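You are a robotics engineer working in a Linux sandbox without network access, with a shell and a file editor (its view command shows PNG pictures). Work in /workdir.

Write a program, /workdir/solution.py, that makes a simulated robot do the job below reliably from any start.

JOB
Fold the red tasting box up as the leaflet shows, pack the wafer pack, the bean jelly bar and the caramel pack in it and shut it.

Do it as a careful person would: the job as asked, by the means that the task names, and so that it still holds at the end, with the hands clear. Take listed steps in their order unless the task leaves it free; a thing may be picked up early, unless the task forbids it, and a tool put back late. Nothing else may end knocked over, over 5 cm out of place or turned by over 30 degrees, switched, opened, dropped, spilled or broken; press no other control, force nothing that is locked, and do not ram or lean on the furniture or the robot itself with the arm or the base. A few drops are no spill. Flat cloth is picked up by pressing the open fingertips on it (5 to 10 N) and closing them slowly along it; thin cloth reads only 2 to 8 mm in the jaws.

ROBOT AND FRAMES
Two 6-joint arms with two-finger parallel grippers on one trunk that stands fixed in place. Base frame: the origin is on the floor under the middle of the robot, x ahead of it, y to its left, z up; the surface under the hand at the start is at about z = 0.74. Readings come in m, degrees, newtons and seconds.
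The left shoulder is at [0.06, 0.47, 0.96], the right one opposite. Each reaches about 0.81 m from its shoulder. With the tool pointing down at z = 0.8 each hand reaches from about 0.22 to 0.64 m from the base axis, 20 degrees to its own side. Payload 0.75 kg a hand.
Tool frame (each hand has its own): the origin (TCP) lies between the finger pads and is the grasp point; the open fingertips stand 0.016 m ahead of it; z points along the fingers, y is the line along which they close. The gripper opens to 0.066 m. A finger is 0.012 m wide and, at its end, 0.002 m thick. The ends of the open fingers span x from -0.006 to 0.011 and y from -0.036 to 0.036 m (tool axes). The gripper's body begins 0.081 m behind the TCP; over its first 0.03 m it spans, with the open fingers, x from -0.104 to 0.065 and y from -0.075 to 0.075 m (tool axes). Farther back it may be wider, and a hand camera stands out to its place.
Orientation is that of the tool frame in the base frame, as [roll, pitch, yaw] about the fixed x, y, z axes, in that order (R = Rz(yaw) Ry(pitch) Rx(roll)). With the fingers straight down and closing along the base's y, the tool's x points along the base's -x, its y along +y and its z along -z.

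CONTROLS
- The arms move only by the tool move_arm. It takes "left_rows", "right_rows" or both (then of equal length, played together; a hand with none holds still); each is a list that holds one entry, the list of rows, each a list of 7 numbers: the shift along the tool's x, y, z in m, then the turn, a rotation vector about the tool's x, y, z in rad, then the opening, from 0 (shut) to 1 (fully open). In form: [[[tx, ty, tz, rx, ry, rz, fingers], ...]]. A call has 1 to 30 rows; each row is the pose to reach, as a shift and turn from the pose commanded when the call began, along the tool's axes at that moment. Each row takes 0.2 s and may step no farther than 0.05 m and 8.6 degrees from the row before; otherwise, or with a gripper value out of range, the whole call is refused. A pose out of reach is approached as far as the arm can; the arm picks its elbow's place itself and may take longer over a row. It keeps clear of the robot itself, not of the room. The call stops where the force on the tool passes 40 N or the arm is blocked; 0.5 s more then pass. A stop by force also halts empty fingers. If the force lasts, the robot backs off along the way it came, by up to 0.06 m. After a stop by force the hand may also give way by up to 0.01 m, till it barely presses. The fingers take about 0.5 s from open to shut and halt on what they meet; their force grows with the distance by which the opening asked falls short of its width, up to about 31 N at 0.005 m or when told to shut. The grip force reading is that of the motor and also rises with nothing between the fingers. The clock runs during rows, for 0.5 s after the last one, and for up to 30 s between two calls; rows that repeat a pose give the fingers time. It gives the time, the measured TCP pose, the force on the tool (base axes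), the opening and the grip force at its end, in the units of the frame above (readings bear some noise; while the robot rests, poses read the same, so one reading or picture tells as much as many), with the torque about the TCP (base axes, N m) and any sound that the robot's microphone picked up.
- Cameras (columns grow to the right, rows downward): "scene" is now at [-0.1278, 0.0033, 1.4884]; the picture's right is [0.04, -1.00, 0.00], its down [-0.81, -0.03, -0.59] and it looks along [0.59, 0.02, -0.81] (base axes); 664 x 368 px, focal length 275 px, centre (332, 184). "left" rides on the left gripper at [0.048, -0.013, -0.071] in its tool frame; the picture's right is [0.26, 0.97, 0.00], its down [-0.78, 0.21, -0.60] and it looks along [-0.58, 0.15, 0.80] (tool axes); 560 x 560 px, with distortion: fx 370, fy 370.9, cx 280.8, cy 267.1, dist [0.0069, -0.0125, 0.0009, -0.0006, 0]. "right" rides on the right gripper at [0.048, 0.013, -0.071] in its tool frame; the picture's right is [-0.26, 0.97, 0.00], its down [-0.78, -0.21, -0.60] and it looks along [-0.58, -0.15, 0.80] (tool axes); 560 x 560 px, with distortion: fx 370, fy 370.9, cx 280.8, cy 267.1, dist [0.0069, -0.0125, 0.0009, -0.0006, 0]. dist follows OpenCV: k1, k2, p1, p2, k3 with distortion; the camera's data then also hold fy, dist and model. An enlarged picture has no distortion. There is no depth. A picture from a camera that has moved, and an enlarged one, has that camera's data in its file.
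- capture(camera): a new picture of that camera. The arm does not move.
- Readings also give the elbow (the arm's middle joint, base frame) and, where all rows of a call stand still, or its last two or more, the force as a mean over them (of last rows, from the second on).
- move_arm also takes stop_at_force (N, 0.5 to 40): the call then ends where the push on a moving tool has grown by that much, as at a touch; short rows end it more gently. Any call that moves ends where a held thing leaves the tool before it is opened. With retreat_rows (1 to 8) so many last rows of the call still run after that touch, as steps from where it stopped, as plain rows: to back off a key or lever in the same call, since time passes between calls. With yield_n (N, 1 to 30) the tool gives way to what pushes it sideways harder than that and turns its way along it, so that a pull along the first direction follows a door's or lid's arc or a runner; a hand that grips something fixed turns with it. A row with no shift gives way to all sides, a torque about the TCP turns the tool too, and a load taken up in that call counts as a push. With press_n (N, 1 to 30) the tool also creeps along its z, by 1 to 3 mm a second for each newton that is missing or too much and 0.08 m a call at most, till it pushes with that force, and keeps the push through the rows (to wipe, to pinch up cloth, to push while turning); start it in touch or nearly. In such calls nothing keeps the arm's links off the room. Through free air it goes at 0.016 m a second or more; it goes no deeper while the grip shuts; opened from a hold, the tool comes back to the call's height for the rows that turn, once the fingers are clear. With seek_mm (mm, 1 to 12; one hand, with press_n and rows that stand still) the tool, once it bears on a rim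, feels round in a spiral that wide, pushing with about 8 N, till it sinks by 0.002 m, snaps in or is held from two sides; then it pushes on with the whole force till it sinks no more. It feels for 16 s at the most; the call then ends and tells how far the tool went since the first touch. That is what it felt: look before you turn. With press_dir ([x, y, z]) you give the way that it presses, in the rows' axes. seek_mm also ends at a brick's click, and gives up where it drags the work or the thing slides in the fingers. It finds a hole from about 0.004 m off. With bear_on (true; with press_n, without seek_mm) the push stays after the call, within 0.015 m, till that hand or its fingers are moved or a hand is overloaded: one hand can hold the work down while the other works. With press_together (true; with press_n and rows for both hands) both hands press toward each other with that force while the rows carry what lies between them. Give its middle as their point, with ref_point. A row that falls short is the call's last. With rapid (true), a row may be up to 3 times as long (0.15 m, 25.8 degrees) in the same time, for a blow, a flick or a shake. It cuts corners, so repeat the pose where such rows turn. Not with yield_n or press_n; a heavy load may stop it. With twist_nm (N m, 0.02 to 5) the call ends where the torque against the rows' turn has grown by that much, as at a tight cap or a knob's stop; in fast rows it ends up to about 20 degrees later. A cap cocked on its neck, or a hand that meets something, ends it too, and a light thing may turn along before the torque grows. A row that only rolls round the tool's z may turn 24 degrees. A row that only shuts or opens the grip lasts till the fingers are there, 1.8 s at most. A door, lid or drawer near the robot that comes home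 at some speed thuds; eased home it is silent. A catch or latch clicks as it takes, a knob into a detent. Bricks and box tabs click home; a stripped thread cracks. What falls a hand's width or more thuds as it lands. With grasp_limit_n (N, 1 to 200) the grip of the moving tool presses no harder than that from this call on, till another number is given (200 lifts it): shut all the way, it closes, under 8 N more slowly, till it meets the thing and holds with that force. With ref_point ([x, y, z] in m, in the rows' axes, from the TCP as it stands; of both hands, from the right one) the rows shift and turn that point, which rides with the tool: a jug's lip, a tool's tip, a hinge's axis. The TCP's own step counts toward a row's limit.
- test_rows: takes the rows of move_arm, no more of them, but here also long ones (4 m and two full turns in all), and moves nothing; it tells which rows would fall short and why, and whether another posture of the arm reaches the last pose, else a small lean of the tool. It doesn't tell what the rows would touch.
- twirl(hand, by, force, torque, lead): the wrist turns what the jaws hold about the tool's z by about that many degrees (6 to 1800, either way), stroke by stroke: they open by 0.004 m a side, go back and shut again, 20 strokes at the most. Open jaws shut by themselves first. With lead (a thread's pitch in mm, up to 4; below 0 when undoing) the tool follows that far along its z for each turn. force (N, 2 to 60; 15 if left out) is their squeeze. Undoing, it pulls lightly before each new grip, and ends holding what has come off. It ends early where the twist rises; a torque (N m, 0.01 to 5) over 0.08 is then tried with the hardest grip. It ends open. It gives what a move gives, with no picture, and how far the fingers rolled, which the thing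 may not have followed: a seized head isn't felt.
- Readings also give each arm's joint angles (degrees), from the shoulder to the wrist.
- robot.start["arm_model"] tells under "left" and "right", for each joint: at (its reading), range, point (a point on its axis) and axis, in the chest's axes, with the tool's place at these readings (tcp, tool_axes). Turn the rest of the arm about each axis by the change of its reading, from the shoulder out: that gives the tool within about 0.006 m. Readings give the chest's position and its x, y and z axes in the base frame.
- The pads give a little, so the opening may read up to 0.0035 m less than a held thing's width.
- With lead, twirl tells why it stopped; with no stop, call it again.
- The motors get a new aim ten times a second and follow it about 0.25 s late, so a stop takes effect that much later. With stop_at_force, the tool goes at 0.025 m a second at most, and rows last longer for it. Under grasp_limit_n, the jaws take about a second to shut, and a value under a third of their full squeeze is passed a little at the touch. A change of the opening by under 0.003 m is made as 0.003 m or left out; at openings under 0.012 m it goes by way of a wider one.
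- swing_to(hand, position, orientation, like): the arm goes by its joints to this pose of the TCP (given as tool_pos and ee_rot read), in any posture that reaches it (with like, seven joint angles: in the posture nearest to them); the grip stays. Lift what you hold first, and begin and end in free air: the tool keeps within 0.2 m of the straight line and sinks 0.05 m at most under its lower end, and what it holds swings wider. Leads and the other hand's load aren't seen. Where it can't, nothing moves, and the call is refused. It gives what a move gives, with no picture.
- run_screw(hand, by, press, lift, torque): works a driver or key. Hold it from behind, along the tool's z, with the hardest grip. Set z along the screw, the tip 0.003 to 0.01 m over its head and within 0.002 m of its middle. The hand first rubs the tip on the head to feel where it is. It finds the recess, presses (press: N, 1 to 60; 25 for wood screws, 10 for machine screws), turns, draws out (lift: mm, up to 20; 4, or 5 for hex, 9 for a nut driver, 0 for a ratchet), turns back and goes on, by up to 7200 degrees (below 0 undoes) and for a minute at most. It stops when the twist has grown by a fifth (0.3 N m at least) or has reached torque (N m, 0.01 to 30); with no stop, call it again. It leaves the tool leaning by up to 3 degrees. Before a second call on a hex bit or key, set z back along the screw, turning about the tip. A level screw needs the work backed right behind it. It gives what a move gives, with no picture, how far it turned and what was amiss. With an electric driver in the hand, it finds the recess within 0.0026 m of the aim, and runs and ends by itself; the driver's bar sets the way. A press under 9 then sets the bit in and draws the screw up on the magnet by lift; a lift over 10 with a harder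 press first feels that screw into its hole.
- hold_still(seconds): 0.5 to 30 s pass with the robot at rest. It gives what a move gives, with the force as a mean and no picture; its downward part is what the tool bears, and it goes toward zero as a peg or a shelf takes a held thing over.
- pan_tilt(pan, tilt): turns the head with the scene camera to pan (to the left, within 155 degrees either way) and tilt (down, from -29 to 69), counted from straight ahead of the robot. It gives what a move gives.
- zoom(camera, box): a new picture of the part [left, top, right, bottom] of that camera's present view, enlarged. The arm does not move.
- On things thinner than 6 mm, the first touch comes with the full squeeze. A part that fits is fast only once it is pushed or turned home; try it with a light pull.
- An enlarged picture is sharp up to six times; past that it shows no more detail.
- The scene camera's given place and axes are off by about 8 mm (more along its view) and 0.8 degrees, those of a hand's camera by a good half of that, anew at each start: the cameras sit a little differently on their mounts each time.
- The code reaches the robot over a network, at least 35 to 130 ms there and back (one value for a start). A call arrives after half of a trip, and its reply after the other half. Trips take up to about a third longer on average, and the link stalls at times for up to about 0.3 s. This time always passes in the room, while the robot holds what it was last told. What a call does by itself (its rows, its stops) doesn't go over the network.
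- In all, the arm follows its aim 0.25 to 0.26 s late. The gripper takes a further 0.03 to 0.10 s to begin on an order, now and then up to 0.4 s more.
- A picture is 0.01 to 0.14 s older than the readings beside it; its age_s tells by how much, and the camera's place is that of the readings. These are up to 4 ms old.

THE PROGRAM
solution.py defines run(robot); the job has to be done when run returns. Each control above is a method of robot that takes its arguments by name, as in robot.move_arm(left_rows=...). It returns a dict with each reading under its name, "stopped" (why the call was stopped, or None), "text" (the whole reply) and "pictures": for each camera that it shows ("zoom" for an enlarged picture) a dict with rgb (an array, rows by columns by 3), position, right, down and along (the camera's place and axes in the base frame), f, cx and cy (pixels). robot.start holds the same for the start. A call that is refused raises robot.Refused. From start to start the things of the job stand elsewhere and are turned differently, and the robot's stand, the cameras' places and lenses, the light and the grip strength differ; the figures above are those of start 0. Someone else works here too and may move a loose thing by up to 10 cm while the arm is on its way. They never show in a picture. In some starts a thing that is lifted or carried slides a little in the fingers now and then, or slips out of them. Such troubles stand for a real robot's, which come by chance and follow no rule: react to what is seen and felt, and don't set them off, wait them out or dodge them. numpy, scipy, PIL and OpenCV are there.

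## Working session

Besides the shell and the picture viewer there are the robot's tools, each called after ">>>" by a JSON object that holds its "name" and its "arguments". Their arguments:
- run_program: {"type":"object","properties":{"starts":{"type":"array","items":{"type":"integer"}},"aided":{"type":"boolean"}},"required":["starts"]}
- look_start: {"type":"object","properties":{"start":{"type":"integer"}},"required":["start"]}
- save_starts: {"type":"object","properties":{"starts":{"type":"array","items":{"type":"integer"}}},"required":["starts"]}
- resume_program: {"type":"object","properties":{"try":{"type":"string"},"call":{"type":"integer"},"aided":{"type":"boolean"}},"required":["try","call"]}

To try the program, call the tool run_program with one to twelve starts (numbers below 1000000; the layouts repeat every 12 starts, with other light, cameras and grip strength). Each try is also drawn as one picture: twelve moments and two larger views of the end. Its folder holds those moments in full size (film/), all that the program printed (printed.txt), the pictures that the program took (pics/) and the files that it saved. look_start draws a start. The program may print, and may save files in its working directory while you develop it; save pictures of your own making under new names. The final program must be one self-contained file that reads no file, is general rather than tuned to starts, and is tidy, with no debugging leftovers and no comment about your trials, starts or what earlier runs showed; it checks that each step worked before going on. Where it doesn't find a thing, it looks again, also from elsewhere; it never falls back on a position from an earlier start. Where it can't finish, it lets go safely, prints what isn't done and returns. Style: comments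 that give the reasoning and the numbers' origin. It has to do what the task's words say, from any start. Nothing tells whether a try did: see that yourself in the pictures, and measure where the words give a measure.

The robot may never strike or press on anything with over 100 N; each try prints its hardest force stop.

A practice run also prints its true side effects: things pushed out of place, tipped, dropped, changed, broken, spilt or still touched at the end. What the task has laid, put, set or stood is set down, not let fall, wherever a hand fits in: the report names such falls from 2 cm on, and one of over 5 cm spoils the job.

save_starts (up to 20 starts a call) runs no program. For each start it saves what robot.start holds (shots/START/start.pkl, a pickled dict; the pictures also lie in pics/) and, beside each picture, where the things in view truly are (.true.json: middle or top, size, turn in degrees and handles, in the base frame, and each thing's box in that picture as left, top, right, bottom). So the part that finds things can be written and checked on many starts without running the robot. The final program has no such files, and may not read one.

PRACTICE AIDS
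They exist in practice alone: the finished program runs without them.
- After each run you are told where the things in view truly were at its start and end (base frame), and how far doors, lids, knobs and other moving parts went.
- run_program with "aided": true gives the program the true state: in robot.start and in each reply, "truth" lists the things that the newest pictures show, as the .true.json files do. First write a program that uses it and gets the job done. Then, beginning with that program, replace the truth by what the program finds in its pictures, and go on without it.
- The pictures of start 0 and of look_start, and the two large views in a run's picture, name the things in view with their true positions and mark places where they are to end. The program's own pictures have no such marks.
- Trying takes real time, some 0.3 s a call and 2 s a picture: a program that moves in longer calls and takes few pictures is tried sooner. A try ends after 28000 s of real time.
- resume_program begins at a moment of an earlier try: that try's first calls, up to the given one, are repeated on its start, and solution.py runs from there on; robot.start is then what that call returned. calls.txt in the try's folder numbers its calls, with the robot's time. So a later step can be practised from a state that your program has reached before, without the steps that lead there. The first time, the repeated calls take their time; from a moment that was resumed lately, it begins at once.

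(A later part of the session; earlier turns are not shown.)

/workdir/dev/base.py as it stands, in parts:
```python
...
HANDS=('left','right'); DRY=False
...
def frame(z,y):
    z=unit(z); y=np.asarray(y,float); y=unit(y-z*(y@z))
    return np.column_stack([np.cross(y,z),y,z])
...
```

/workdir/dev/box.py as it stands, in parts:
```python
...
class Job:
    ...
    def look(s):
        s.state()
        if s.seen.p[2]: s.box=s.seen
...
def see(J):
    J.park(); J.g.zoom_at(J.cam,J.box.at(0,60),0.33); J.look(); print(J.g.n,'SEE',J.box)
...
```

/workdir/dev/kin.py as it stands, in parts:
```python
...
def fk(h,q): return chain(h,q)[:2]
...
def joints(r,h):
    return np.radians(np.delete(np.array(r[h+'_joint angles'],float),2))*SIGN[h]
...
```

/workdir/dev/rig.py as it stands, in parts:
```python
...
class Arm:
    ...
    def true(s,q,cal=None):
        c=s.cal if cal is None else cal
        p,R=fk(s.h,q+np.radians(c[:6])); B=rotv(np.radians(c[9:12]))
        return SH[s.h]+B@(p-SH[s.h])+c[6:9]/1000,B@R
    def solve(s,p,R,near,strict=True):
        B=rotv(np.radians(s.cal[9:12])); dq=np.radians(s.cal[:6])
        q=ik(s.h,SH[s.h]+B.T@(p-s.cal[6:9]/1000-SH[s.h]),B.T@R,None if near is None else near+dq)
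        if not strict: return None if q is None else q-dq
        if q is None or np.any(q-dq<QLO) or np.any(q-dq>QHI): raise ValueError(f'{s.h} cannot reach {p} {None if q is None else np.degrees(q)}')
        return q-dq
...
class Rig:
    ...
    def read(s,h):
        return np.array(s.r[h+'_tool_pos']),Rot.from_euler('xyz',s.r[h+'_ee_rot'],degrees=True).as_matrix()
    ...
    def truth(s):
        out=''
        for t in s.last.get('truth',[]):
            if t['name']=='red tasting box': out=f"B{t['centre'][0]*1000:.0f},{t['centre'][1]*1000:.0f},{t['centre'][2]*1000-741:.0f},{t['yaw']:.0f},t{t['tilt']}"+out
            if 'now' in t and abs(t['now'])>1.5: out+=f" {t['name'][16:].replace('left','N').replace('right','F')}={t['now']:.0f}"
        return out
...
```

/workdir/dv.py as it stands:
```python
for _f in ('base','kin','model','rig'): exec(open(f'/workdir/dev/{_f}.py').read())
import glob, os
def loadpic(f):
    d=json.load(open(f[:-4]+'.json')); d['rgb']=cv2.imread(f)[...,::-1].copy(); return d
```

```bash
cd /workdir; cat runs/032_start5/printed.txt | cut -c1-150 | head -40; cat runs/033_start5/printed.txt | cut -c1-150 | head -30; ls runs/051_start5; head -5 runs/051_start5/calls.txt; tail -2 runs/051_start5/calls.txt | cut -c1-200
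```

```text
6 SEE 408,19,-1.5 
PLAN left 15.5 (50, 20) z [ 0.3 -0.4 -0.9] x [-0.1 -0.9  0.3]
PLAN right 2.6 (-45, 10, 20) z [ 0.2  0.2 -0.9] x [-0.7 -0.6 -0.3]
PLAN gap 19
phi4 N6 r45.6 ov-2.8 f 0.1 th 0.1 408,20,-1.3
6 r39.6 ov-7.6 f 0.1 th 0.1 408,20,-1.4
down r56.3 ov-9.0 f 0.1 th 0.1 408,20,-1.4
phi-3 N11 r48.2 ov1.7 f 8.0 th -0.0 406,20,-0.8
6 r48.3 ov1.5 f 5.0 th 2.9 405,20,-0.4
12 r48.6 ov1.6 f 5.8 th 8.9 405,20,-0.4
18 r48.7 ov1.5 f 5.8 th 14.9 405,20,-0.4
24 r48.8 ov1.7 f 6.0 th 20.9 405,20,-0.4
30 r32.8 ov-17.3 f 0.0 th 3.8 405,20,-0.4
down r62.5 ov-7.5 f 0.1 th 3.9 405,20,-0.4
phi4 N11 r33.7 ov-0.9 f 0.0 th 0.6 405,20,-0.4
6 r25.0 ov-1.4 f 0.0 th 3.4 405,20,-0.4
12 r19.7 ov-5.8 f 0.1 th 3.4 405,20,-0.4
18 r19.1 ov-10.4 f 0.0 th 3.4 405,20,-0.4
down r59.9 ov-8.9 f 0.1 th 3.4 405,20,-0.4
6 SEE 408,19,-1.5 
PLAN gap 29 19
PLAN gap 29 26
PLAN left 15.5 (60, 30) z [ 0.2 -0.5 -0.8] x [ 0.2  0.9 -0.5]
PLAN right 3.9 (-20, -25, 10) z [ 0.   0.2 -1. ] x [0.  1.  0.2]
12 lift r-0.9 ov-2.6 f 6.8 e -4 4 -2 406,20,-0.3 far=16 near=72 near_b=-4 near_f=-4
13 down r10.1 ov-2.0 f 0.0 e 0 0 0 406,20,-0.3 near=72 near_b=-4 near_f=-4
14 touch r-0.6 ov-1.8 f 4.2 e -4 -2 3 406,21,-0.3 near=72 near_b=-4 near_f=-4
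15 [50] r0.9 ov-1.7 f 4.7 e 4 7 -5 401,24,2.4 far=19 near=72 near_b=-4 near_f=-4
16 [100] r-53.4 ov-27.2 f 0.0 e -15 -8 -9 401,25,2.7 far=13 near=72 near_b=-4 near_f=-4
17 [146] r-72.3 ov-15.8 f 0.1 e -7 1 -10 401,25,2.7 far=13 near=72 near_b=-4 near_f=-4
18 off r-2.1 ov-49.4 f 0.1 e 1 -2 -3 401,25,2.7 far=13 near=72 near_b=-4 near_f=-4
24 SEE 401,25,2.6 far=13 near=72 near_b=-4 near_f=-4
calls.txt
film
film.png
log.pkl
pics
printed.txt
solution.py
1 0.1 s capture
2 1.5 s swing_to
3 2.9 s move_arm
4 4.1 s swing_to
5 5.5 s move_arm
439 866.1 s swing_to
440 866.2 s zoom
```

```bash
cd /workdir; grep -hE "shut|grip|dwell" runs/0{46,51,42}_start5/printed.txt | cut -c1-120 | head -24; sed -n '/rim/,$p' runs/051_start5/printed.txt | grep -v PLAN | cut -c1-140 | tail -24; python3 - <<'E'
exec(open('dv.py').read())
for s in range(12):
    st=pickle.load(open(f'shots/{s}/start.pkl','rb')); c=st['pictures']['scene']
    print(s,[np.round((fk(h,joints(st,h))[0]-st[h+'_tool_pos'])*1000,1).tolist() for h in HANDS],np.round(c['position'],2),round(c['f']),[ (k,v) for k,v in st.items() if 'head' in k], round(st['pictures']['left']['f']))
print(st.keys(), c.keys())
E
```

```text
10 grip r e -1.3 1.3 0.4 r 0 0 0 F 1 1 6 w 8.3 33.2 365,9,-0.8 
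16 shut l e 0.2 0.1 2.1 r 0 0 0 F -5 0 1 w 1.8 33.2 366,-26,0.1 
27 shut l e 0.5 0.9 -1.2 r 0 0 0 F -6 1 3 w 1.9 32.7 365,-26,-0.8 back=-2 near_w=69
38 shut l e 0.0 0.4 1.9 r 0 0 0 F -1 2 5 w 1.8 33.1 365,-29,-0.5 back=-2 far_w=70 near_w=69
14 shut l e 0.7 -0.9 -1.1 r 0 0 0 F -3 1 4 w 1.8 33.0 368,8,-0.0 near_b=83 near_w=89 flap=69
48 dwell l e -2.0 4.4 -1.6 r 0 -1 1 F 1 -1 1 w 49.8 0.1 367,10,0.4 far_b=90 near_b=90 back=88 lid=94 near_w=89 flap=86
17 shut r34.9 z15.0 r e 1.7 -2.5 5.0 r 1 -1 -1 F -8 -5 8 w 20.1 32.8 365,8,-0.8 far=89 near=89 far_b=85 near_b=83 far_f=
28 rim r e -0.3 -0.6 -0.0 r 1 0 -2 F 0 -2 17 w 0.0 25.3 368,8,0.7 far_b=87 near_b=87 back=42 near_w=89 flap=69
34 half l e 2.0 -2.6 5.5 r 0 1 0 F 0 2 4 w 49.8 0.0 368,8,0.7 far_b=90 near_b=90 back=90 lid=59 near_w=89 flap=69
35 vblock r e 0.1 3.6 5.4 r 0 0 0 F 0 1 4 w 30.5 0.3 368,9,0.7 far_b=90 near_b=90 back=90 lid=62 near_w=89 flap=73
37 rear l e -1.3 1.7 -1.1 r 0 -1 1 F 2 -3 18 w 49.7 0.1 368,9,0.8 far_b=90 near_b=90 back=89 lid=65 near_w=89 flap=73
38 (66, 81.4) r e -2.0 7.1 5.3 r -1 0 0 F 8 7 -2 w 30.6 0.0 368,9,0.7 far_b=90 near_b=90 back=89 lid=66 near_w=89 flap=87
39 (68, 95) r e -3.2 9.1 6.0 r -1 0 0 F 1 0 4 w 27.8 0.5 368,9,0.7 far_b=89 near_b=89 back=88 lid=67 near_w=89 flap=105
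40 (70, 110) r e -6.8 11.3 6.6 r -1 1 0 F -3 -4 4 w 22.7 2.9 367,9,0.4 far_b=89 near_b=89 back=87 lid=69 near_w=89 flap=124
41 (74, 110) r e -6.9 12.2 7.8 r -2 1 0 F 1 0 4 w 22.6 2.3 367,9,0.4 far_b=89 near_b=89 back=87 lid=74 near_w=89 flap=126
42 (77, 108) r e -6.5 11.7 5.9 r -1 1 0 F -1 -1 4 w 23.6 2.5 367,9,0.4 far_b=89 near_b=89 back=86 lid=78 near_w=89 flap=123
43 (79, 104) r e -6.4 11.1 5.8 r -1 1 -1 F -2 -3 5 w 23.6 1.8 367,9,0.4 far_b=89 near_b=89 back=86 lid=80 near_w=89 flap=120
44 80 r e 1.1 -1.6 -0.2 r 0 0 0 F -8 -10 1 w 11.9 3.6 367,9,0.4 far_b=89 near_b=89 back=87 lid=84 near_w=89 flap=95
STOPPED 45 stopped in row 2 (right hand): the held thing left the tool; the commanded pose is now the measured one
45 85 r e 0.0 0.0 0.0 r 0 0 0 F 0 -1 0 w 0.0 26.0 367,10,0.4 far_b=90 near_b=90 back=87 lid=92 near_w=89 flap=88
46 90 r e 0.8 1.2 4.3 r 0 0 -1 F -1 0 4 w 0.0 26.1 367,10,0.4 far_b=90 near_b=90 back=87 lid=92 near_w=89 flap=88
47 91 r e 0.1 0.3 1.7 r 0 0 -2 F 1 2 4 w 0.0 25.6 367,10,0.5 far_b=90 near_b=90 back=88 lid=93 near_w=89 flap=87
48 dwell l e -2.0 4.4 -1.6 r 0 -1 1 F 1 -1 1 w 49.8 0.1 367,10,0.4 far_b=90 near_b=90 back=88 lid=94 near_w=89 flap=86
51 0 r e 5.0 7.4 13.5 r -2 -1 -1 F 0 0 -5 w 0.0 26.2 367,10,0.4 far_b=89 near_b=90 back=88 lid=94 near_w=89 flap=86
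52 10 r e 4.5 7.7 13.6 r -2 -1 -1 F 0 0 -6 w 0.0 25.8 367,10,0.4 far_b=89 near_b=90 back=88 lid=94 near_w=89 flap=86
53 60 r e 3.1 6.5 13.8 r -2 -1 -1 F -1 0 -5 w 0.0 25.6 367,10,0.4 far_b=89 near_b=90 back=88 lid=94 near_w=89 flap=86
55 wait r e 6.8 7.3 20.2 r -2 -2 -1 F 1 0 -2 w 0.0 26.3 367,10,0.4 far_b=89 near_b=90 back=88 lid=94 near_w=89 flap=86
57 wait r e 7.2 7.3 22.7 r -2 -2 -1 F 1 0 -1 w 0.0 25.8 367,10,0.4 far_b=89 near_b=90 back=88 lid=94 near_w=89 flap=86
60 SEE 368,10,0.4 far_b=89 near_b=90 back=88 lid=94 near_w=89 flap=86
0 [[0.3, -0.3, -0.4], [0.3, 0.7, 0.2]] [-0.13  0.    1.49] 275 [('head pan, tilt', [2.3, 54.0])] 370
1 [[0.6, -0.2, -0.2], [-0.1, 1.0, 0.2]] [-0.12  0.    1.5 ] 291 [('head pan, tilt', [0.7, 45.8])] 370
2 [[0.1, -0.4, -0.4], [0.7, 0.5, -0.3]] [-0.13  0.    1.49] 276 [('head pan, tilt', [0.7, 53.7])] 370
3 [[0.3, -0.6, 0.2], [0.4, 0.2, 0.4]] [-0.13 -0.01  1.49] 225 [('head pan, tilt', [-4.8, 53.4])] 370
4 [[0.1, -0.1, -0.3], [0.3, 0.4, -0.1]] [-0.12  0.    1.5 ] 227 [('head pan, tilt', [2.3, 48.5])] 370
5 [[0.4, -0.3, 0.2], [0.0, 0.3, -0.4]] [-0.12 -0.01  1.5 ] 228 [('head pan, tilt', [-3.6, 45.9])] 370
6 [[0.0, -0.4, 0.4], [0.5, 0.4, 0.3]] [-0.12 -0.01  1.49] 302 [('head pan, tilt', [-4.7, 51.0])] 370
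7 [[-0.0, -0.4, -0.0], [0.5, 0.6, 0.0]] [-0.13  0.03  1.49] 274 [('head pan, tilt', [20.9, 51.2])] 370
8 [[0.5, -0.2, -0.1], [0.3, 0.4, -0.4]] [-0.13 -0.01  1.48] 228 [('head pan, tilt', [-8.5, 59.2])] 370
9 [[-0.2, -0.2, -0.6], [0.8, 0.6, 0.1]] [-0.12  0.    1.49] 293 [('head pan, tilt', [2.1, 49.6])] 370
10 [[-0.0, 0.1, -0.1], [-0.1, 0.4, 0.5]] [-0.12  0.02  1.5 ] 220 [('head pan, tilt', [11.5, 44.5])] 370
11 [[0.5, -0.3, 0.1], [-0.0, 0.5, -0.1]] [-0.13  0.01  1.49] 242 [('head pan, tilt', [5.6, 52.7])] 370
dict_keys(['stopped', 'text', 't', 'left_tool_pos', 'left_ee_rot', 'left_contact_force', 'left_moment', 'left_grip_width', 'left_gripper_force', 'left_joint angles', 'left_elbow', 'right_tool_pos', 'right_ee_rot', 'right_contact_force', 'right_moment', 'right_grip_width', 'right_gripper_force', 'right_joint angles', 'right_elbow', 'chest position', 'chest axes', 'head pan, tilt', 'pictures', 'arm_model']) dict_keys(['position', 'right', 'down', 'along', 'f', 'cx', 'cy', 'age_s', 'rgb'])
```

```bash
mkdir -p /workdir/src; cd /workdir/src
cat > 00_head.py <<'E'
"""Fold the red tasting box from its flat blank, pack three sweets in it and shut it.

The hands lie up to 25 mm from their readings, so they are first calibrated on the
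blank itself, whose outline is known. After that every step is the same loop: park
the hands, measure the box's place and creases in the scene camera, act, measure
again, and repeat the step if it has not taken.

Lengths are in metres in the base frame and in millimetres in the box's frame.
Angles are in degrees, joint angles in radians, forces in newtons.
"""
import copy
from dataclasses import dataclass, field, replace

import cv2
import numpy as np
from scipy import ndimage
from scipy.optimize import least_squares
from scipy.spatial.transform import Rotation

X, Y, Z = np.eye(3)
MM = 0.001
TABLE = 0.740
HANDS = ("left", "right")


class Hitch(Exception):
    """A step cannot go on: the hands withdraw, and it is tried again after a new look."""


class GiveUp(Exception):
    """The job cannot be finished."""


# ---------------------------------------------------------------- geometry

def unit(v):
    return np.asarray(v, float) / np.linalg.norm(v)


def rotation(vector):
    return cv2.Rodrigues(np.asarray(vector, float))[0]


def rotation_vector(R):
    return Rotation.from_matrix(R).as_rotvec()


def turned(axis, degrees):
    return rotation(np.asarray(axis) * np.radians(degrees))


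def toward(a, b, degrees):
    """The direction a, swung by that angle toward the direction b at right angles to it."""
    return a * np.cos(np.radians(degrees)) + b * np.sin(np.radians(degrees))


def tool(z, y):
    """The tool's orientation with the fingers along z, closing as nearly as may be along y."""
    z = unit(z)
    y = unit(y - z * (y @ z))
    return np.column_stack([np.cross(y, z), y, z])


def steps(start, end, by):
    """Crease angles on the way from start to end, at most `by` degrees apart."""
    n = 1 + int(max(abs(end[k] - start[k]) for k in end) / by)
    return [{k: start[k] + (end[k] - start[k]) * (i + 1) / n for k in end} for i in range(n)]


E
cat > 10_arm.py <<'E'
# ---------------------------------------------------------------- arms

# Link lengths, joint ranges and signs are those of robot.start["arm_model"].
SHOULDER = {"left": np.array([0.06, 0.47, 0.96]), "right": np.array([0.06, -0.47, 0.96])}
JOINT_SIGN = {"left": np.array([-1, 1, 1, -1, 1, -1]), "right": np.ones(6)}
UPPER_ARM, ELBOW_OFFSET, FOREARM, WRIST_TO_TCP = 0.30594, np.radians(11.31), 0.300, 0.1997
JOINT_LOW = np.radians([-175, -104, 24, -175, 0, -175])
JOINT_HIGH = np.radians([175, 67, 178, 175, 126, 175])
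WRIST_TO_TOOL = np.array([[0, 0, 1.0], [0, 1, 0], [-1, 0, 0]])
TIP = 0.016         # the fingertips stand this far ahead of the TCP
FULL_GAP = 0.066
# The joints are springs with dry friction. Both are measured from how far the readings
# trail the commands; the commands are advanced by as much, and by the wanted load.
JOINT_FRICTION = np.radians([0.2, 0.68, 0.44, 0.12, 0.12, 0.18])
JOINT_STIFFNESS = np.array([60, 265, 227, 15, 37, 10.0])    # N m per radian
# Here the hands are out of the scene camera's view and above a raised lid.
PARKING = {"left": np.array([0.30, 0.47, 1.0]), "right": np.array([0.30, -0.45, 1.0])}


def forward(hand, q):
    """The TCP, the tool's axes, and a point and the direction of each joint's axis."""
    shoulder = SHOULDER[hand]
    waist = rotation(Z * q[0])
    elbow = shoulder + UPPER_ARM * waist @ rotation(Y * (q[1] + ELBOW_OFFSET)) @ Z
    forearm = waist @ rotation(Y * (q[1] + q[2] - np.pi / 2))
    wrist = elbow + FOREARM * forearm[:, 0]
    rolled = forearm @ rotation(X * q[3])
    flange = rolled @ rotation(Y * q[4]) @ rotation(X * q[5])
    points = np.array([shoulder, shoulder, elbow, wrist, wrist, wrist])
    axes = np.array([Z, waist[:, 1], waist[:, 1], forearm[:, 0], rolled[:, 1], flange[:, 0]])
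    return wrist + WRIST_TO_TCP * flange[:, 0], flange @ WRIST_TO_TOOL, points, axes


def inverse(hand, p, R):
    """The joint angles for a pose, elbow up; None if the arm is too short."""
    wrist = p - WRIST_TO_TCP * R[:, 2] - SHOULDER[hand]
    radius, distance = np.hypot(*wrist[:2]), np.linalg.norm(wrist)
    cosine = (UPPER_ARM ** 2 + distance ** 2 - FOREARM ** 2) / (2 * UPPER_ARM * distance)
    if abs(cosine) > 1:
        return None
    waist = np.arctan2(wrist[1], wrist[0])
    upper = np.arctan2(radius, wrist[2]) - np.arccos(cosine)
    pitch = np.arctan2(UPPER_ARM * np.cos(upper) - wrist[2], radius - UPPER_ARM * np.sin(upper))
    M = (rotation(Z * waist) @ rotation(Y * pitch)).T @ R @ WRIST_TO_TOOL.T
    shoulder = upper - ELBOW_OFFSET
    return np.array([waist, shoulder, pitch - shoulder + np.pi / 2, np.arctan2(M[1, 0], -M[2, 0]),
                     np.arccos(np.clip(M[0, 0], -1, 1)), np.arctan2(M[0, 1], M[0, 2])])


def sag(hand, q):
    """How far each joint sinks under the arm's own weight (factors fitted to the readings)."""
    _, R, points, axes = forward(hand, q)
    gripper = 0.55 * R[:, 2] - 0.12 * R[:, 0]
    levers = [0 * Z, 2.55 * (points[3] - points[1]) + 0.15 * gripper,
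              1.5 * (points[3] - points[2]) + 0.15 * gripper, 1.1 * gripper, 0.9 * gripper, 0.1 * R[:, 0]]
    return np.radians(np.sum(axes * np.cross(levers, -Z), axis=1))


def true_pose(hand, q, errors):
    """The tool's pose at these readings, given joint offsets and the shift and turn of the base."""
    p, R = forward(hand, q + errors[:6])[:2]
    base = rotation(errors[9:12])
    return SHOULDER[hand] + base @ (p - SHOULDER[hand]) + errors[6:9], base @ R


@dataclass
class Pose:
    """A hand's true pose and opening, and the force that it is to exert.

    The force acts at the tip of the finger on the tool's +y or -y side, or midway (side 0).
    """
    p: np.ndarray
    R: np.ndarray
    gap: float
    side: float = 0
    force: np.ndarray = field(default_factory=lambda: np.zeros(3))

    @classmethod
    def with_tip(cls, tip, R, gap, side=0):
        return cls(tip - TIP * R[:, 2] - side * gap / 2 * R[:, 1], R, gap, side)

    def moved(self, shift):
        return replace(self, p=self.p + shift)

    def backed(self, distance):
        return self.moved(-distance * self.R[:, 2])

    def opened(self, gap):
        return replace(self, gap=gap)

    def pushing(self, force):
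        return replace(self, force=force * np.ones(3))

    def way_to(self, end, step, turn):
        """Poses on the straight way to `end`, at most `step` metres and `turn` degrees apart."""
        angle = np.degrees(np.linalg.norm(rotation_vector(self.R.T @ end.R)))
        return 1 + int(max(np.linalg.norm(end.p - self.p) / step, angle / turn))

    def blend(self, end, share):
        def mix(a, b):
            return a + (b - a) * share
        R = self.R @ rotation(share * rotation_vector(self.R.T @ end.R))
        return Pose(mix(self.p, end.p), R, mix(self.gap, end.gap), mix(self.side, end.side),
                    mix(self.force, end.force))


class Arm:
    """Turns true poses into the commands that take one soft arm there."""

    def __init__(self, hand):
        self.hand = hand
        self.errors = np.zeros(12)

    def restart(self, read, gap):
        """Take the pose that is read as the one commanded, as the robot does after a stop."""
        self.command = Pose(*read, gap)
        self.q = inverse(self.hand, *read)
        self.goal = Pose(*true_pose(self.hand, self.q, self.errors), gap)
        self.friction, self.load, self.trim = np.zeros((3, 6))

    def joints_for(self, pose):
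        """Readings for this pose. Just out of reach, the hand leans back about its fingertips."""
        shoulder, base = SHOULDER[self.hand], rotation(self.errors[9:12])
        tip = shoulder + base.T @ (pose.p + TIP * pose.R[:, 2] - self.errors[6:9] - shoulder)
        axis = unit(np.cross(pose.R[:, 2], tip - shoulder))
        for lean in np.arange(0, 30, 0.5):
            R = base.T @ turned(axis, lean) @ pose.R
            q = inverse(self.hand, tip - TIP * R[:, 2], R)
            if q is not None:
                q = q - self.errors[:6]
                if np.all(q > JOINT_LOW) and np.all(q < JOINT_HIGH):
                    return q
        raise Hitch(f"the {self.hand} hand cannot reach {np.round(pose.p, 2)}")

    def aim(self, pose):
        """The joint command for the next pose on the way."""
        q = self.joints_for(pose)
        p, R, points, axes = forward(self.hand, q)
        tip = p + TIP * R[:, 2] + pose.side * pose.gap / 2 * R[:, 1]
        load = np.cross(axes, tip - points) @ pose.force / JOINT_STIFFNESS
        # Friction turns round with the joint's motion, or with the change of its load.
        for change in (4 * (q - self.q), 2 * (load - self.load)):
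            self.friction = np.clip(self.friction + change, -JOINT_FRICTION, JOINT_FRICTION)
        self.q, self.load, self.goal = q, load, pose
        return q - sag(self.hand, q) + self.friction + self.trim + load


class Rig:
    """Both arms, moved in true poses."""

    def __init__(self, robot):
        self.robot = robot
        self.reply = robot.start
        self.arms = {hand: Arm(hand) for hand in HANDS}
        self.restart()

    def restart(self, hands=HANDS):
        for hand in hands:
            self.arms[hand].restart(self.read(hand), self.width(hand))

    def call(self, control, **arguments):
        try:
            reply = getattr(self.robot, control)(**arguments)
        except self.robot.Refused as refusal:
            raise Hitch(f"{control} was refused: {refusal}") from None
        if "left_tool_pos" in reply:
            self.reply = reply
        return reply

    def read(self, hand):
        angles = self.reply[hand + "_ee_rot"]
        return (np.array(self.reply[hand + "_tool_pos"]),
                Rotation.from_euler("xyz", angles, degrees=True).as_matrix())

    def joints(self, hand):
        return inverse(hand, *self.read(hand))

    def width(self, hand):
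        return self.reply[hand + "_grip_width"]

    def grip_force(self, hand):
        return self.reply[hand + "_gripper_force"]

    def goal(self, hand):
        return self.arms[hand].goal

    def wait(self, seconds):
        self.call("hold_still", seconds=seconds)

    def swing(self, hand, pose):
        """Go to a pose in free air by the joints; the opening stays."""
        arm = self.arms[hand]
        arm.trim = np.zeros(6)
        try:
            q = arm.aim(pose.opened(arm.goal.gap))
            arm.command = Pose(*forward(hand, q)[:2], arm.goal.gap)
            angles = Rotation.from_matrix(arm.command.R).as_euler("xyz", degrees=True)
            # The readings list seven joints, of which the third is fixed.
            like = np.insert(np.degrees(q * JOINT_SIGN[hand]), 2, 0)
            reply = self.call("swing_to", hand=hand, position=arm.command.p.tolist(),
                              orientation=angles.tolist(), like=like.tolist())
            if reply["stopped"]:
                raise Hitch(reply["stopped"])
        except Hitch:
            self.restart([hand])
            raise

    def move(self, left=None, right=None, step=0.025, turn=6.0, **options):
        """Take one or both hands through lists of poses (of equal length), in straight lines."""
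        paths = {hand: path for hand, path in zip(HANDS, (left, right)) if path}
        saved = copy.deepcopy(self.arms)
        try:
            commands = self.plan(paths, step, turn)
        except Hitch:
            self.arms = saved
            raise
        for first in range(0, len(commands), 30):
            rows = {}
            for i, hand in enumerate(paths):
                start, part = self.arms[hand].command, [row[i] for row in commands[first:first + 30]]
                rows[hand + "_rows"] = [[[*(start.R.T @ (c.p - start.p)).tolist(),
                                          *rotation_vector(start.R.T @ c.R).tolist(),
                                          float(np.clip(c.gap / FULL_GAP, 0, 1))] for c in part]]
                self.arms[hand].command = part[-1]
            stopped = self.call("move_arm", **rows, **options)["stopped"]
            if stopped:
                self.restart(paths)
                raise Hitch(stopped)

    def plan(self, paths, step, turn):
        arms = [self.arms[hand] for hand in paths]
        commands = [[arm.command for arm in arms]]
        for ends in zip(*paths.values()):
            starts = [arm.goal for arm in arms]
            n = max(a.way_to(b, step, turn) for a, b in zip(starts, ends))
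            for i in range(1, n + 1):
                poses = [a.blend(b, i / n) for a, b in zip(starts, ends)]
                last = commands[-1]
                row = [Pose(*forward(arm.hand, arm.aim(pose))[:2], pose.gap) for arm, pose in zip(arms, poses)]
                # A row may step by 0.05 m and 8.6 degrees, with the advance for the load.
                m = max(a.way_to(b, 0.048, 8.4) for a, b in zip(last, row))
                commands += [[a.blend(b, j / m) for a, b in zip(last, row)] for j in range(1, m + 1)]
        return commands[1:]

    def move_hand(self, hand, *path, **options):
        self.move(**{hand: path}, **options)

    def settle(self, hand):
        """Add what an unloaded arm still lacks of its goal to the commands that follow."""
        arm = self.arms[hand]
        arm.trim = np.clip(arm.trim + arm.q - self.joints(hand), -0.03, 0.03)

    def overhead(self, hand, pose, height):
        """A pose at that height above the given one, drawn toward the shoulder to be in reach."""
        inward = unit((SHOULDER[hand] - pose.p) * [1, 1, 0])
        return pose.moved(0.03 * inward + max(0, height - pose.p[2]) * Z).pushing(0)

    def park(self, hand, height=0.89):
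        """Rise above the box, then swing to the parking place."""
        pose = self.goal(hand)
        if np.linalg.norm(pose.p - PARKING[hand]) > 0.01:
            if pose.p[2] < height - 0.005:
                self.move_hand(hand, self.overhead(hand, pose, height), step=0.03)
            self.swing(hand, Pose(PARKING[hand], tool(-Z, Y), pose.gap))


E
sed -i 's/    def way_to(self, end, step, turn):/    def rows_to(self, end, step, turn):/; s/"""Poses on the straight way to `end`, at most `step` metres and `turn` degrees apart."""/"""The number of rows to `end`, of at most `step` metres and `turn` degrees each."""/; s/\.way_to(/.rows_to(/g' 10_arm.py
cat > 20_box.py <<'E'
# ---------------------------------------------------------------- the box

# The blank's cutting pattern, measured on rectified pictures. Its frame has the origin in
# the middle of the floor, v toward the lid and u across; "near" is the side at -u.
def symmetric(half):
    return half + mirrored(half)


def mirrored(outline):
    return [(-u, v) for u, v in outline[::-1]]


HALF_CARD = 1.5     # the card is 3 mm thick
SIDE = [(91.5, -78.2), (140.8, -78.2), (140.8, 78.2), (91.5, 78.2)]
BACK_EAR = [(95, 78.2), (138.8, 78.2), (138.8, 113.3), (129, 133.3), (95, 133.3)]
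FRONT_EAR = [(95, -78.2), (95, -137.8), (129, -137.8), (138.8, -118.5), (138.8, -78.2)]
WING = [(87.1, 136.7), (94.6, 138), (103.5, 143.3), (111.6, 152.7), (120.5, 166.7), (128, 181),
        (128, 260.3), (87.1, 276.3)]
INNER_WALL = [(32.5, -183.8), (34.5, -186.6), (66.5, -186.6), (68.5, -183.8), (86.5, -183.8), (89, -137.5)]
SLOT = [(32, -77.7), (69, -77.7), (69, -72.7), (32, -72.7)]
# name: the panel that it hangs on, a point on the crease, the axis it folds about, its outline
PANELS = {
    "floor": (None, None, None, symmetric([(91.5, -81.5), (91.5, 81.5)])),
    "near side": ("floor", (-91.5, 0), Y, mirrored(SIDE)),
    "far side": ("floor", (91.5, 0), -Y, SIDE),
    "near back ear": ("near side", (0, 78.2), X, mirrored(BACK_EAR)),
    "far back ear": ("far side", (0, 78.2), X, BACK_EAR),
    "near front ear": ("near side", (0, -78.2), -X, mirrored(FRONT_EAR)),
    "far front ear": ("far side", (0, -78.2), -X, FRONT_EAR),
    "front": ("floor", (0, -81.5), -X, symmetric([(93, -130.6), (93, -81.5)])),
    "rim": ("front", (0, -130.6), -X, symmetric([(89.3, -137.5), (89.3, -130.6)])),
    "inner": ("rim", (0, -137.5), -X, symmetric(INNER_WALL)),
    "back": ("floor", (0, 81.5), X, symmetric([(92, 81.5), (92, 130.6)])),
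    "lid": ("back", (0, 130.6), X, symmetric([(87.4, 130.6), (87.4, 283.6)])),
    "near wing": ("lid", (-87.1, 0), Y, mirrored(WING)),
    "far wing": ("lid", (87.1, 0), -Y, WING),
    "flap": ("lid", (0, 283.6), X, symmetric([(82.3, 283.6), (70.6, 324)])),
}
CREASES = list(PANELS)[1:]


def at_rest(bent_to):
    """The angle that a crease springs back to: it yields at 12 degrees and, held for some
    seconds, keeps 63 % of the rest. An upright wall has to be bent to about 145 degrees."""
    return max(0.0, 0.63 * (bent_to - 12))


class Box:
    """The floor's pose and the angle of each crease (0 is flat)."""

    def __init__(self, x, y, yaw, angles=None):
        self.p = np.array([x, y, TABLE + HALF_CARD * MM])
        self.R = turned(Z, yaw)
        self.angles = dict(angles or dict.fromkeys(CREASES, 0.0))

    @property
    def place(self):
        return np.array([*self.p[:2], np.degrees(np.arctan2(self.R[1, 0], self.R[0, 0]))])

    def __getitem__(self, crease):
        return self.angles[crease]

    def folded(self, angles):
        other = copy.copy(self)
        other.angles = {**self.angles, **angles}
        return other

    def tilted(self, degrees):
        """The box tipped up about the foot of its front wall."""
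        other, foot, turn = self.folded({}), self.at(0, -82, -HALF_CARD), turned(self.R[:, 0], degrees)
        other.R, other.p = turn @ self.R, foot + turn @ (self.p - foot)
        return other

    def frames(self):
        """For each panel, the turn and shift that take its place in the pattern to the room."""
        frames = {"floor": (self.R, self.p)}
        for name in CREASES:
            parent, point, axis, _ = PANELS[name]
            R, p = frames[parent]
            fold, pivot = turned(axis, self.angles[name]), np.array([*point, 0]) * MM
            frames[name] = (R @ fold, p + R @ (pivot - fold @ pivot))
        return frames

    def at(self, u, v, height=0.0, panel="floor"):
        R, p = self.frames()[panel]
        return p + R @ np.array([u, v, height]) * MM

    def distance_to(self, other):
        """How far the front or the end of the lid is from its place in the other box."""
        return max(np.linalg.norm(self.at(0, v) - other.at(0, v)) for v in (-100, 250))


E
cat > 30_sight.py <<'E'
# ---------------------------------------------------------------- seeing the box

class View:
    """A picture and its camera. The lenses' distortion is under half a pixel and is left out."""

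    def __init__(self, picture):
        self.rgb = picture["rgb"].astype(np.float32)
        self.p = np.array(picture["position"], float)
        self.R = Rotation.from_matrix(np.transpose([picture[k] for k in ("right", "down", "along")])).as_matrix()
        self.f = np.array([picture["f"], picture.get("fy", picture["f"])])
        self.centre = np.array([picture["cx"], picture["cy"]]) - 0.5

    def corrected(self, error):
        """The view with its camera shifted by error[:3] and turned by error[3:] (base axes)."""
        other = copy.copy(self)
        other.p, other.R = self.p + error[:3], rotation(error[3:]) @ self.R
        return other

    def project(self, points):
        local = (points - self.p) @ self.R
        return self.centre + self.f * local[..., :2] / local[..., 2:]

    def on_plane(self, pixels, height):
        """Where the rays of these pixels meet a level plane."""
        rays = np.insert((pixels - self.centre) / self.f, 2, 1, axis=-1) @ self.R.T
        return self.p + rays * (height - self.p[2]) / np.minimum(rays[..., 2:], -0.05)

    def redness(self):
        """1 on the card's faces, 0 on its cut edges and the table, 0.5 at their border."""
        rgb = cv2.GaussianBlur(self.rgb, (0, 0), 0.7)
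        chroma = (rgb[..., 0] - rgb[..., 1]) / (rgb.sum(axis=2) + 20)
        red = chroma[chroma > 0.15]
        if red.size < 500:
            return np.zeros_like(chroma)
        # Half card and half bright table give 0.42 of the card's chroma.
        return np.clip(0.5 + 1.6 * (chroma / np.median(red) - 0.42), 0, 1)


def largest_blob(mask):
    joined = cv2.morphologyEx(mask.astype(np.uint8), cv2.MORPH_CLOSE, np.ones((7, 7), np.uint8))
    count, labels, stats, _ = cv2.connectedComponentsWithStats(joined)
    if count < 2:
        return np.zeros(mask.shape, bool)
    return labels == 1 + np.argmax(stats[1:, cv2.CC_STAT_AREA])


def centroid(image):
    return np.array(ndimage.center_of_mass(image))[::-1]


def jacobian(residuals, deltas):
    """Central differences with steps of about a pixel, which the default ones would not see."""
    return lambda x: np.column_stack([(residuals(x + d) - residuals(x - d)) / (2 * d.sum())
                                      for d in np.diag(deltas)])


class Pattern:
    """The cutting pattern as maps (4 cells to the mm) and as short pieces of cut edge."""
    CELLS, CORNER = 4, np.array([-250, -330])

    def __init__(self):
        self.outlines = [np.array(panel[3], float) for panel in PANELS.values()]
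        self.panel = np.zeros((800 * self.CELLS, 500 * self.CELLS), np.uint8)
        slots = [np.array(SLOT, float), np.array(mirrored(SLOT), float)]
        for number, outline in [*enumerate(self.outlines, 1), *((0, slot) for slot in slots)]:
            cv2.fillPoly(self.panel, [np.round(16 * self.cell(outline)).astype(np.int32)], number, shift=4)
        card = (self.panel > 0).astype(np.uint8)
        self.distance = (cv2.distanceTransform(1 - card, cv2.DIST_L2, 5)
                         - cv2.distanceTransform(card, cv2.DIST_L2, 5)) / self.CELLS
        pieces = [(0, np.insert(slot, 2, HALF_CARD, axis=1), Z) for slot in slots]
        for number, outline in enumerate(self.outlines):
            for a, b in zip(outline, np.roll(outline, -1, axis=0)):
                outward = unit([b[1] - a[1], a[0] - b[0], 0])
                ends = np.linspace(a, b, 2 + int(np.linalg.norm(b - a) / 8))
                for c, d in zip(ends, ends[1:]):
                    if self.panel_at((c + d) / 2 + outward[:2]) == 0:
                        corners = [(*c, -HALF_CARD), (*d, -HALF_CARD), (*d, HALF_CARD), (*c, HALF_CARD)]
                        pieces.append((number, corners, outward))
        self.owner, self.pieces, self.outward = (np.array(column) for column in zip(*pieces))

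    def cell(self, points):
        return (points - self.CORNER) * self.CELLS - 0.5

    def panel_at(self, points):
        cell = np.clip(np.round(self.cell(points)), 0, np.array(self.panel.shape[::-1]) - 1).astype(int)
        return self.panel[cell[..., 1], cell[..., 0]]

    def distance_at(self, points):
        """Millimetres from the blank's outline, below 0 inside it."""
        return ndimage.map_coordinates(self.distance, self.cell(points).T[::-1], order=1, mode="nearest")

    def draw(self, box, view):
        """The redness that this box would show: all faces, less the cut edges in sight."""
        R, p = (np.array(column) for column in zip(*box.frames().values()))
        height, width = view.rgb.shape[:2]
        canvas = np.zeros((2 * height, 2 * width), np.uint8)

        def fine(points):
            return np.round(16 * (2 * view.project(points) + 0.5)).astype(np.int32)

        for i, outline in enumerate(self.outlines):
            for face in (-HALF_CARD, HALF_CARD):
                corners = p[i] + np.insert(outline, 2, face, axis=1) @ R[i].T * MM
                cv2.fillPoly(canvas, [fine(corners)], 255, shift=4)
        pieces = p[self.owner, None] + np.einsum("nij,nkj->nki", R[self.owner], self.pieces) * MM
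        middles = pieces.mean(axis=1)
        facing = np.einsum("nij,nj,ni->n", R[self.owner], self.outward, view.p - middles) > 0
        # A piece is hidden where its ray to the camera passes through another panel.
        start = np.einsum("kij,nki->nkj", R, middles[facing, None] - p) / MM
        end = np.einsum("kij,ki->kj", R, view.p - p) / MM
        share = start[..., 2:] / (start[..., 2:] - end[:, 2:])
        crossed = self.panel_at((start + share * (end - start))[..., :2]) == np.arange(1, len(R) + 1)
        crossed &= (share[..., 0] > 0) & (share[..., 0] < 1) & (self.owner[facing, None] != np.arange(len(R)))
        cv2.fillPoly(canvas, list(fine(pieces[facing][~crossed.any(axis=1)])), 0, shift=4)
        return cv2.resize(canvas, (width, height), interpolation=cv2.INTER_AREA).astype(np.float32) / 255


class BoxFit:
    """Finds the box's place and crease angles that best explain one scene picture."""

    def __init__(self, pattern, view):
        self.pattern, self.view = pattern, view
        redness = view.redness()
        # The leaflet's drawings are red too, but they are small and apart from the box.
        self.blob = largest_blob(redness > 0.5)
        self.seen = redness * ndimage.binary_dilation(self.blob, iterations=3)
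        # A pack says nothing about the card that it hides.
        packs = np.any([pack_colour(view, name) for name in PACKS], axis=0).astype(np.uint8)
        packs = cv2.morphologyEx(cv2.morphologyEx(packs, cv2.MORPH_OPEN, np.ones((3, 3), np.uint8)),
                                 cv2.MORPH_CLOSE, np.ones((21, 21), np.uint8))
        self.weight = 1 - cv2.dilate(packs, np.ones((5, 5), np.uint8)).astype(np.float32)

    def difference(self, box, blur=1.0):
        return cv2.GaussianBlur((self.pattern.draw(box, self.view) - self.seen) * self.weight, (0, 0), blur)

    def cost(self, box, blur=1.0):
        return cv2.norm(self.difference(box, blur), cv2.NORM_L2SQR)

    def mismatch(self, box):
        """The share of the box's picture that is not explained, thin lines apart."""
        return np.count_nonzero(np.abs(self.difference(box, 2.0)) > 0.5) / max(1, np.count_nonzero(self.blob))

    def relocate(self, box, turns):
        """Try these turns of the box, each with its centroid laid on the one seen."""
        tried = []
        for turn in turns:
            place = box.place + [0, 0, turn]
            for _ in range(2):
                drawn = self.pattern.draw(Box(*place, box.angles), self.view)
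                seen, now = self.view.on_plane(np.array([centroid(self.seen), centroid(drawn + 1e-9)]), TABLE)
                place[:2] += (seen - now)[:2]
            tried.append(Box(*place, box.angles))
        return min(tried, key=lambda b: self.cost(b, 4.0))

    def scan(self, box, creases):
        """Try each of these creases over its whole range, the others staying as they are."""
        for name in creases:
            tried = [box.folded({name: angle}) for angle in (box[name], *range(0, 125, 4))]
            box = min(tried, key=lambda b: self.cost(b, 1.5) + 0.1 * abs(b[name] - box[name]))
        return box

    def refine(self, box, blur, creases=CREASES):
        """Gauss-Newton steps; a weak spring keeps hidden creases at their present angle."""
        start = np.array([*box.place, *(box[name] for name in creases)])
        deltas = blur * np.array([MM, MM, 0.4] + [2.0] * len(creases))
        spring = np.array([0, 0, 0] + [0.1] * len(creases)) * deltas ** 2

        def made(x):
            return Box(*x[:3], {**box.angles, **dict(zip(creases, x[3:]))})

        def image(x):
            return self.difference(made(x), blur).ravel()

        def total(x):
            return self.cost(made(x), blur) + spring @ ((x - start) / deltas) ** 2

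        x = start
        for _ in range(4):
            J = np.array([(image(x + d) - image(x - d)) / 2 for d in np.diag(deltas)])
            step = -np.linalg.solve(J @ J.T + np.diag(spring + 1e-3), J @ image(x) + spring * (x - start) / deltas)
            x = min((x + k * step * deltas for k in (0, 0.5, 1, 2)), key=total)
            if np.abs(step).max() < 0.15:
                break
        return made(x)

    def fit(self, guess, creases):
        """The box near this guess; the creases named may have any angle."""
        for _ in range(2):
            guess = self.refine(self.scan(guess, creases), 2.5, creases)
        return self.refine(guess, 1.0)


def camera_error(pattern, view, blank, spread):
    """The camera's error that lays the flat blank's outline on the one seen.

    `spread` is the error to be expected in its place and direction. Returns the error,
    its information matrix and the outline's median misfit in pixels.
    """
    red = (view.redness() > 0.5).astype(np.uint8)
    # The black fingers hide part of the card, and their edges are not its outline.
    dark = ((view.rgb.max(axis=2) < 75) & (red == 0)).astype(np.uint8)
    usable = cv2.dilate(cv2.morphologyEx(dark, cv2.MORPH_OPEN, np.ones((9, 9), np.uint8)),
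                        np.ones((15, 15), np.uint8)) == 0
    usable = np.pad(usable[4:-4, 4:-4], 4)
    contours = [c[:, 0] for c in cv2.findContours(red, cv2.RETR_LIST, cv2.CHAIN_APPROX_NONE)[0] if len(c) > 60]
    outline = np.vstack(contours + [np.zeros((0, 2), int)])
    outline = outline[usable[outline[:, 1], outline[:, 0]]]
    if len(outline) < 200:
        return np.zeros(6), np.zeros((6, 6)), np.inf
    grid = 8 * np.argwhere(usable[::8, ::8])[:, ::-1]
    inside = 2.0 * red[grid[:, 1], grid[:, 0]] - 1
    spread = np.repeat(spread, 3)

    def misfit(error, pixels):
        moved = view.corrected(error)
        points = moved.on_plane(pixels, TABLE + 2 * HALF_CARD * MM)
        scale = moved.f[0] * MM / ((points - moved.p) @ moved.R[:, 2])
        return pattern.distance_at(((points - blank.p) @ blank.R)[:, :2] / MM) * scale

    def by_area(error):
        return np.r_[np.maximum(misfit(error, grid) * inside, 0), 4 * error / spread]

    def by_outline(error):
        return np.r_[misfit(error, outline), 0.5 * error / spread]

    # The areas pull in from afar; the outline then gives the precision.
    error, deltas = np.zeros(6), [2e-4] * 3 + [5e-4] * 3
    for residuals, scale in ((by_area, 15), (by_outline, 5), (by_outline, 1.5)):
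        error = least_squares(residuals, error, jacobian(residuals, deltas), loss="cauchy",
                              f_scale=scale, x_scale=spread, max_nfev=30).x
    rest = np.abs(by_outline(error))
    J = jacobian(by_outline, deltas)(error)[rest < 2]
    # Neighbouring outline pixels err alike: about twenty of them count as one.
    return error, J.T @ J / 20, np.median(rest)


# ---------------------------------------------------------------- seeing the packs

# name: length, width and height in mm, and the range of the wrapper's hue in degrees
PACKS = {
    "wafer pack": ((125, 46, 21), (38, 66)),
    "bean jelly bar": ((110, 34, 20), (90, 165)),
    "caramel pack": ((85, 44, 19), (195, 240)),
}


def pack_colour(view, name):
    hue, saturation, value = cv2.split(cv2.cvtColor(view.rgb, cv2.COLOR_RGB2HSV))
    low, high = PACKS[name][1]
    return (hue > low) & (hue < high) & (saturation > 0.42) & (value > 45)


E
cd ..; cat > sv.py <<'E'
# offline helpers for the src build
import glob,json,pickle,time,os,sys
for _f in sorted(glob.glob('/workdir/src/*.py')): exec(compile(open(_f).read(),_f,'exec'))
np.set_printoptions(precision=3,suppress=True,linewidth=180)
def loadpic(f):
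    d=json.load(open(f[:-4]+'.json')); d['rgb']=cv2.imread(f)[...,::-1].copy(); return d
exec(open('/workdir/dev/truth.py').read())
E
cat > dev/truth.py <<'E'
_TRUE={'left side':'near side','right side':'far side','left back ear':'near back ear','right back ear':'far back ear','left front ear':'near front ear','right front ear':'far front ear','front wall':'front','wall top':'rim','inner wall':'inner','back wall':'back','lid':'lid','left lid wing':'near wing','right lid wing':'far wing','lid flap':'flap'}
_MID={'near side':(-91.5,0),'far side':(91.5,0),'near back ear':(-116.8,78.2),'far back ear':(116.8,78.2),'near front ear':(-116.8,-78.2),'far front ear':(116.8,-78.2),'front':(0,-81.5),'rim':(0,-130.6),'inner':(0,-137.5),'back':(0,81.5),'lid':(0,130.6),'near wing':(-87.1,207.4),'far wing':(87.1,207.4),'flap':(0,283.6)}
SHORT=dict(zip(CREASES,'N F nb fb nf ff fr rim in bk lid nw fw fl'.split()))
def true_box(truth,old=None):
    b=Box(0,0,0,old.angles if old else None); piv={}
    for t in truth:
        n=_TRUE.get(t['name'][16:])
        if n: b.angles[n]=t['now']; piv[n]=t['pivot']
    if len(piv)<3: return Box(*old.place,b.angles) if old else None
    A=np.array([b.at(*_MID[n],0,n)[:2] for n in piv]); B=np.array([v[:2] for v in piv.values()]); a=A-A.mean(0); c=B-B.mean(0)
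    th=np.degrees(np.arctan2((a[:,0]*c[:,1]-a[:,1]*c[:,0]).sum(),(a*c).sum()))
    return Box(*(B.mean(0)-turned(Z,th)[:2,:2]@A.mean(0)),th,b.angles)
def brief(b,other=None,tol=1.5):
    x,y,w=b.place
    return f'{x*1000:.0f},{y*1000:.0f},{w:.1f} '+' '.join(f'{SHORT[n]}={a:.0f}' for n,a in b.angles.items() if abs(a-(other[n] if other else 0))>tol)
E
cat > /tmp/t1.py <<'E'
exec(open('/workdir/sv.py').read())
t=time.time(); P=Pattern(); print('pattern',time.time()-t,len(P.pieces))
for st in (0,5,11):
    f=glob.glob(f'runs/004_start{st}/pics/*zoom.png')[0]; v=View(loadpic(f)); F=BoxFit(P,v)
    t=time.time(); c=v.on_plane(centroid(F.seen),TABLE); b=F.relocate(Box(*c[:2],0),range(-180,180,10)); b=F.refine(F.refine(b,4,[]),1.5,[]); print(st,brief(b),F.mismatch(b),F.cost(b),time.time()-t)
    t=time.time(); e,H,m=camera_error(P,v,b,(0.008,0.014)); print(e*[1000,1000,1000,57,57,57],m,time.time()-t)
    F=BoxFit(P,v.corrected(e)); t=time.time(); b2=F.fit(b,['near side','far side']); print(brief(b2),F.mismatch(b2),F.cost(b2),time.time()-t,'true',brief(true_box(json.load(open(f'shots/{st}/pics/000_scene.true.json'))['things'])))
E
python3 /tmp/t1.py
```

```text
pattern 0.12015008926391602 289
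0 469,-4,2.0  0.0006527078788711589 780.4083308624273 0.33734726905822754
[-2.413 -9.604 -8.354  0.493 -0.4    0.29 ] 0.481049195734052 0.3062722682952881
468,-4,2.0 F=2 nb=2 fw=2 0.0 382.3687394242607 0.6295111179351807 true 473,-3,1.8 
5 384,14,-5.0  0.0007397703629498343 818.0697619045139 0.3393208980560303
[ -3.116 -12.889 -10.31    0.725  -0.482   0.37 ] 0.4908777277734515 0.2113018035888672
384,14,-5.0 F=2 nb=2 0.0 265.65873832750026 0.6063261032104492 true 399,15,-5.9 
11 380,57,0.2  0.010499390986601706 1827.130092588844 0.3571903705596924
[ -2.166  11.497 -11.609  -0.555  -0.495  -0.303] 0.4470397554375042 0.17400741577148438
379,57,0.2 F=2 nb=2 fw=2 0.0 254.5593373635111 0.6143167018890381 true 374,34,-0.4 
```

```bash
cd /workdir; cat > /tmp/t2.py <<'E'
exec(open('/workdir/sv.py').read())
P=Pattern()
v=View(loadpic(glob.glob('runs/004_start5/pics/*zoom.png')[0])); b=true_box(json.load(open('shots/5/pics/000_scene.true.json'))['things'])
e,H,m=camera_error(P,v,b,(0.008,0.014)); print(e*[1000,1000,1000,57,57,57],m)
ims=[]
for run in ('033','034','035','036','039','040','042','046','047','050','051'):
    log=pickle.load(open(f'runs/{run}_start5/log.pkl','rb')); Zs=[l for l in log if l[1]=='zoom']; fs=sorted(glob.glob(f'runs/{run}_start5/pics/*zoom.png'))[-len(Zs):]
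    prev=None
    for l,f in zip(Zs,fs):
        tb=true_box(l[3]['truth'],prev)
        if tb is None or l[3]['right_tool_pos'][1]>-0.4 or l[3]['left_tool_pos'][1]<0.4: continue
        known={_TRUE.get(t['name'][16:]) for t in l[3]['truth']}
        if int(run)>=46:
            for n,a in {'near front ear':90,'far front ear':90,'rim':81,'inner':98,'front':90}.items():
                if n not in known: tb.angles[n]=a
        if prev is None: prev=tb
        act=[n for n in CREASES if abs(tb[n]-prev[n])>6]
        F=BoxFit(P,View(loadpic(f)).corrected(e)); t=time.time(); g=Box(*(prev.place+[.004,-.004,1]),prev.angles)
        r=F.fit(g,act)
        if F.mismatch(r)>0.02: r=F.fit(F.relocate(r,range(-40,41,5)),act)
        print(run,f[-12:-9],[SHORT[a] for a in act],'d',(r.place-tb.place)*[1000,1000,1],' '.join(f'{SHORT[n]}{tb[n]:.0f}>{r[n]:.0f}' for n in CREASES if abs(r[n]-tb[n])>2.5),'mm %.3f cost %.0f/%.0f t%.1f'%(F.mismatch(r),F.cost(r),F.cost(tb),time.time()-t))
        prev=tb
        if f[-12:-9] in('091','315','465','503'): ims.append(np.clip(128+200*F.difference(r),0,255).astype('u1'))
cv2.imwrite('/tmp/m.png',np.vstack([np.hstack(ims[:2]),np.hstack(ims[-2:])]))
E
python3 /tmp/t2.py
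```

```text
[ 10.935  -4.11  -10.721   0.732  -0.518  -0.496] 0.48920504166911305Traceback (most recent call last):
  File "/tmp/t2.py", line 11, in <module>
    if tb is None or l[3]['right_tool_pos'][1]>-0.4 or l[3]['left_tool_pos'][1]<0.4: continue
                     ~~~~^^^^^^^^^^^^^^^^^^
KeyError: 'right_tool_pos'
```

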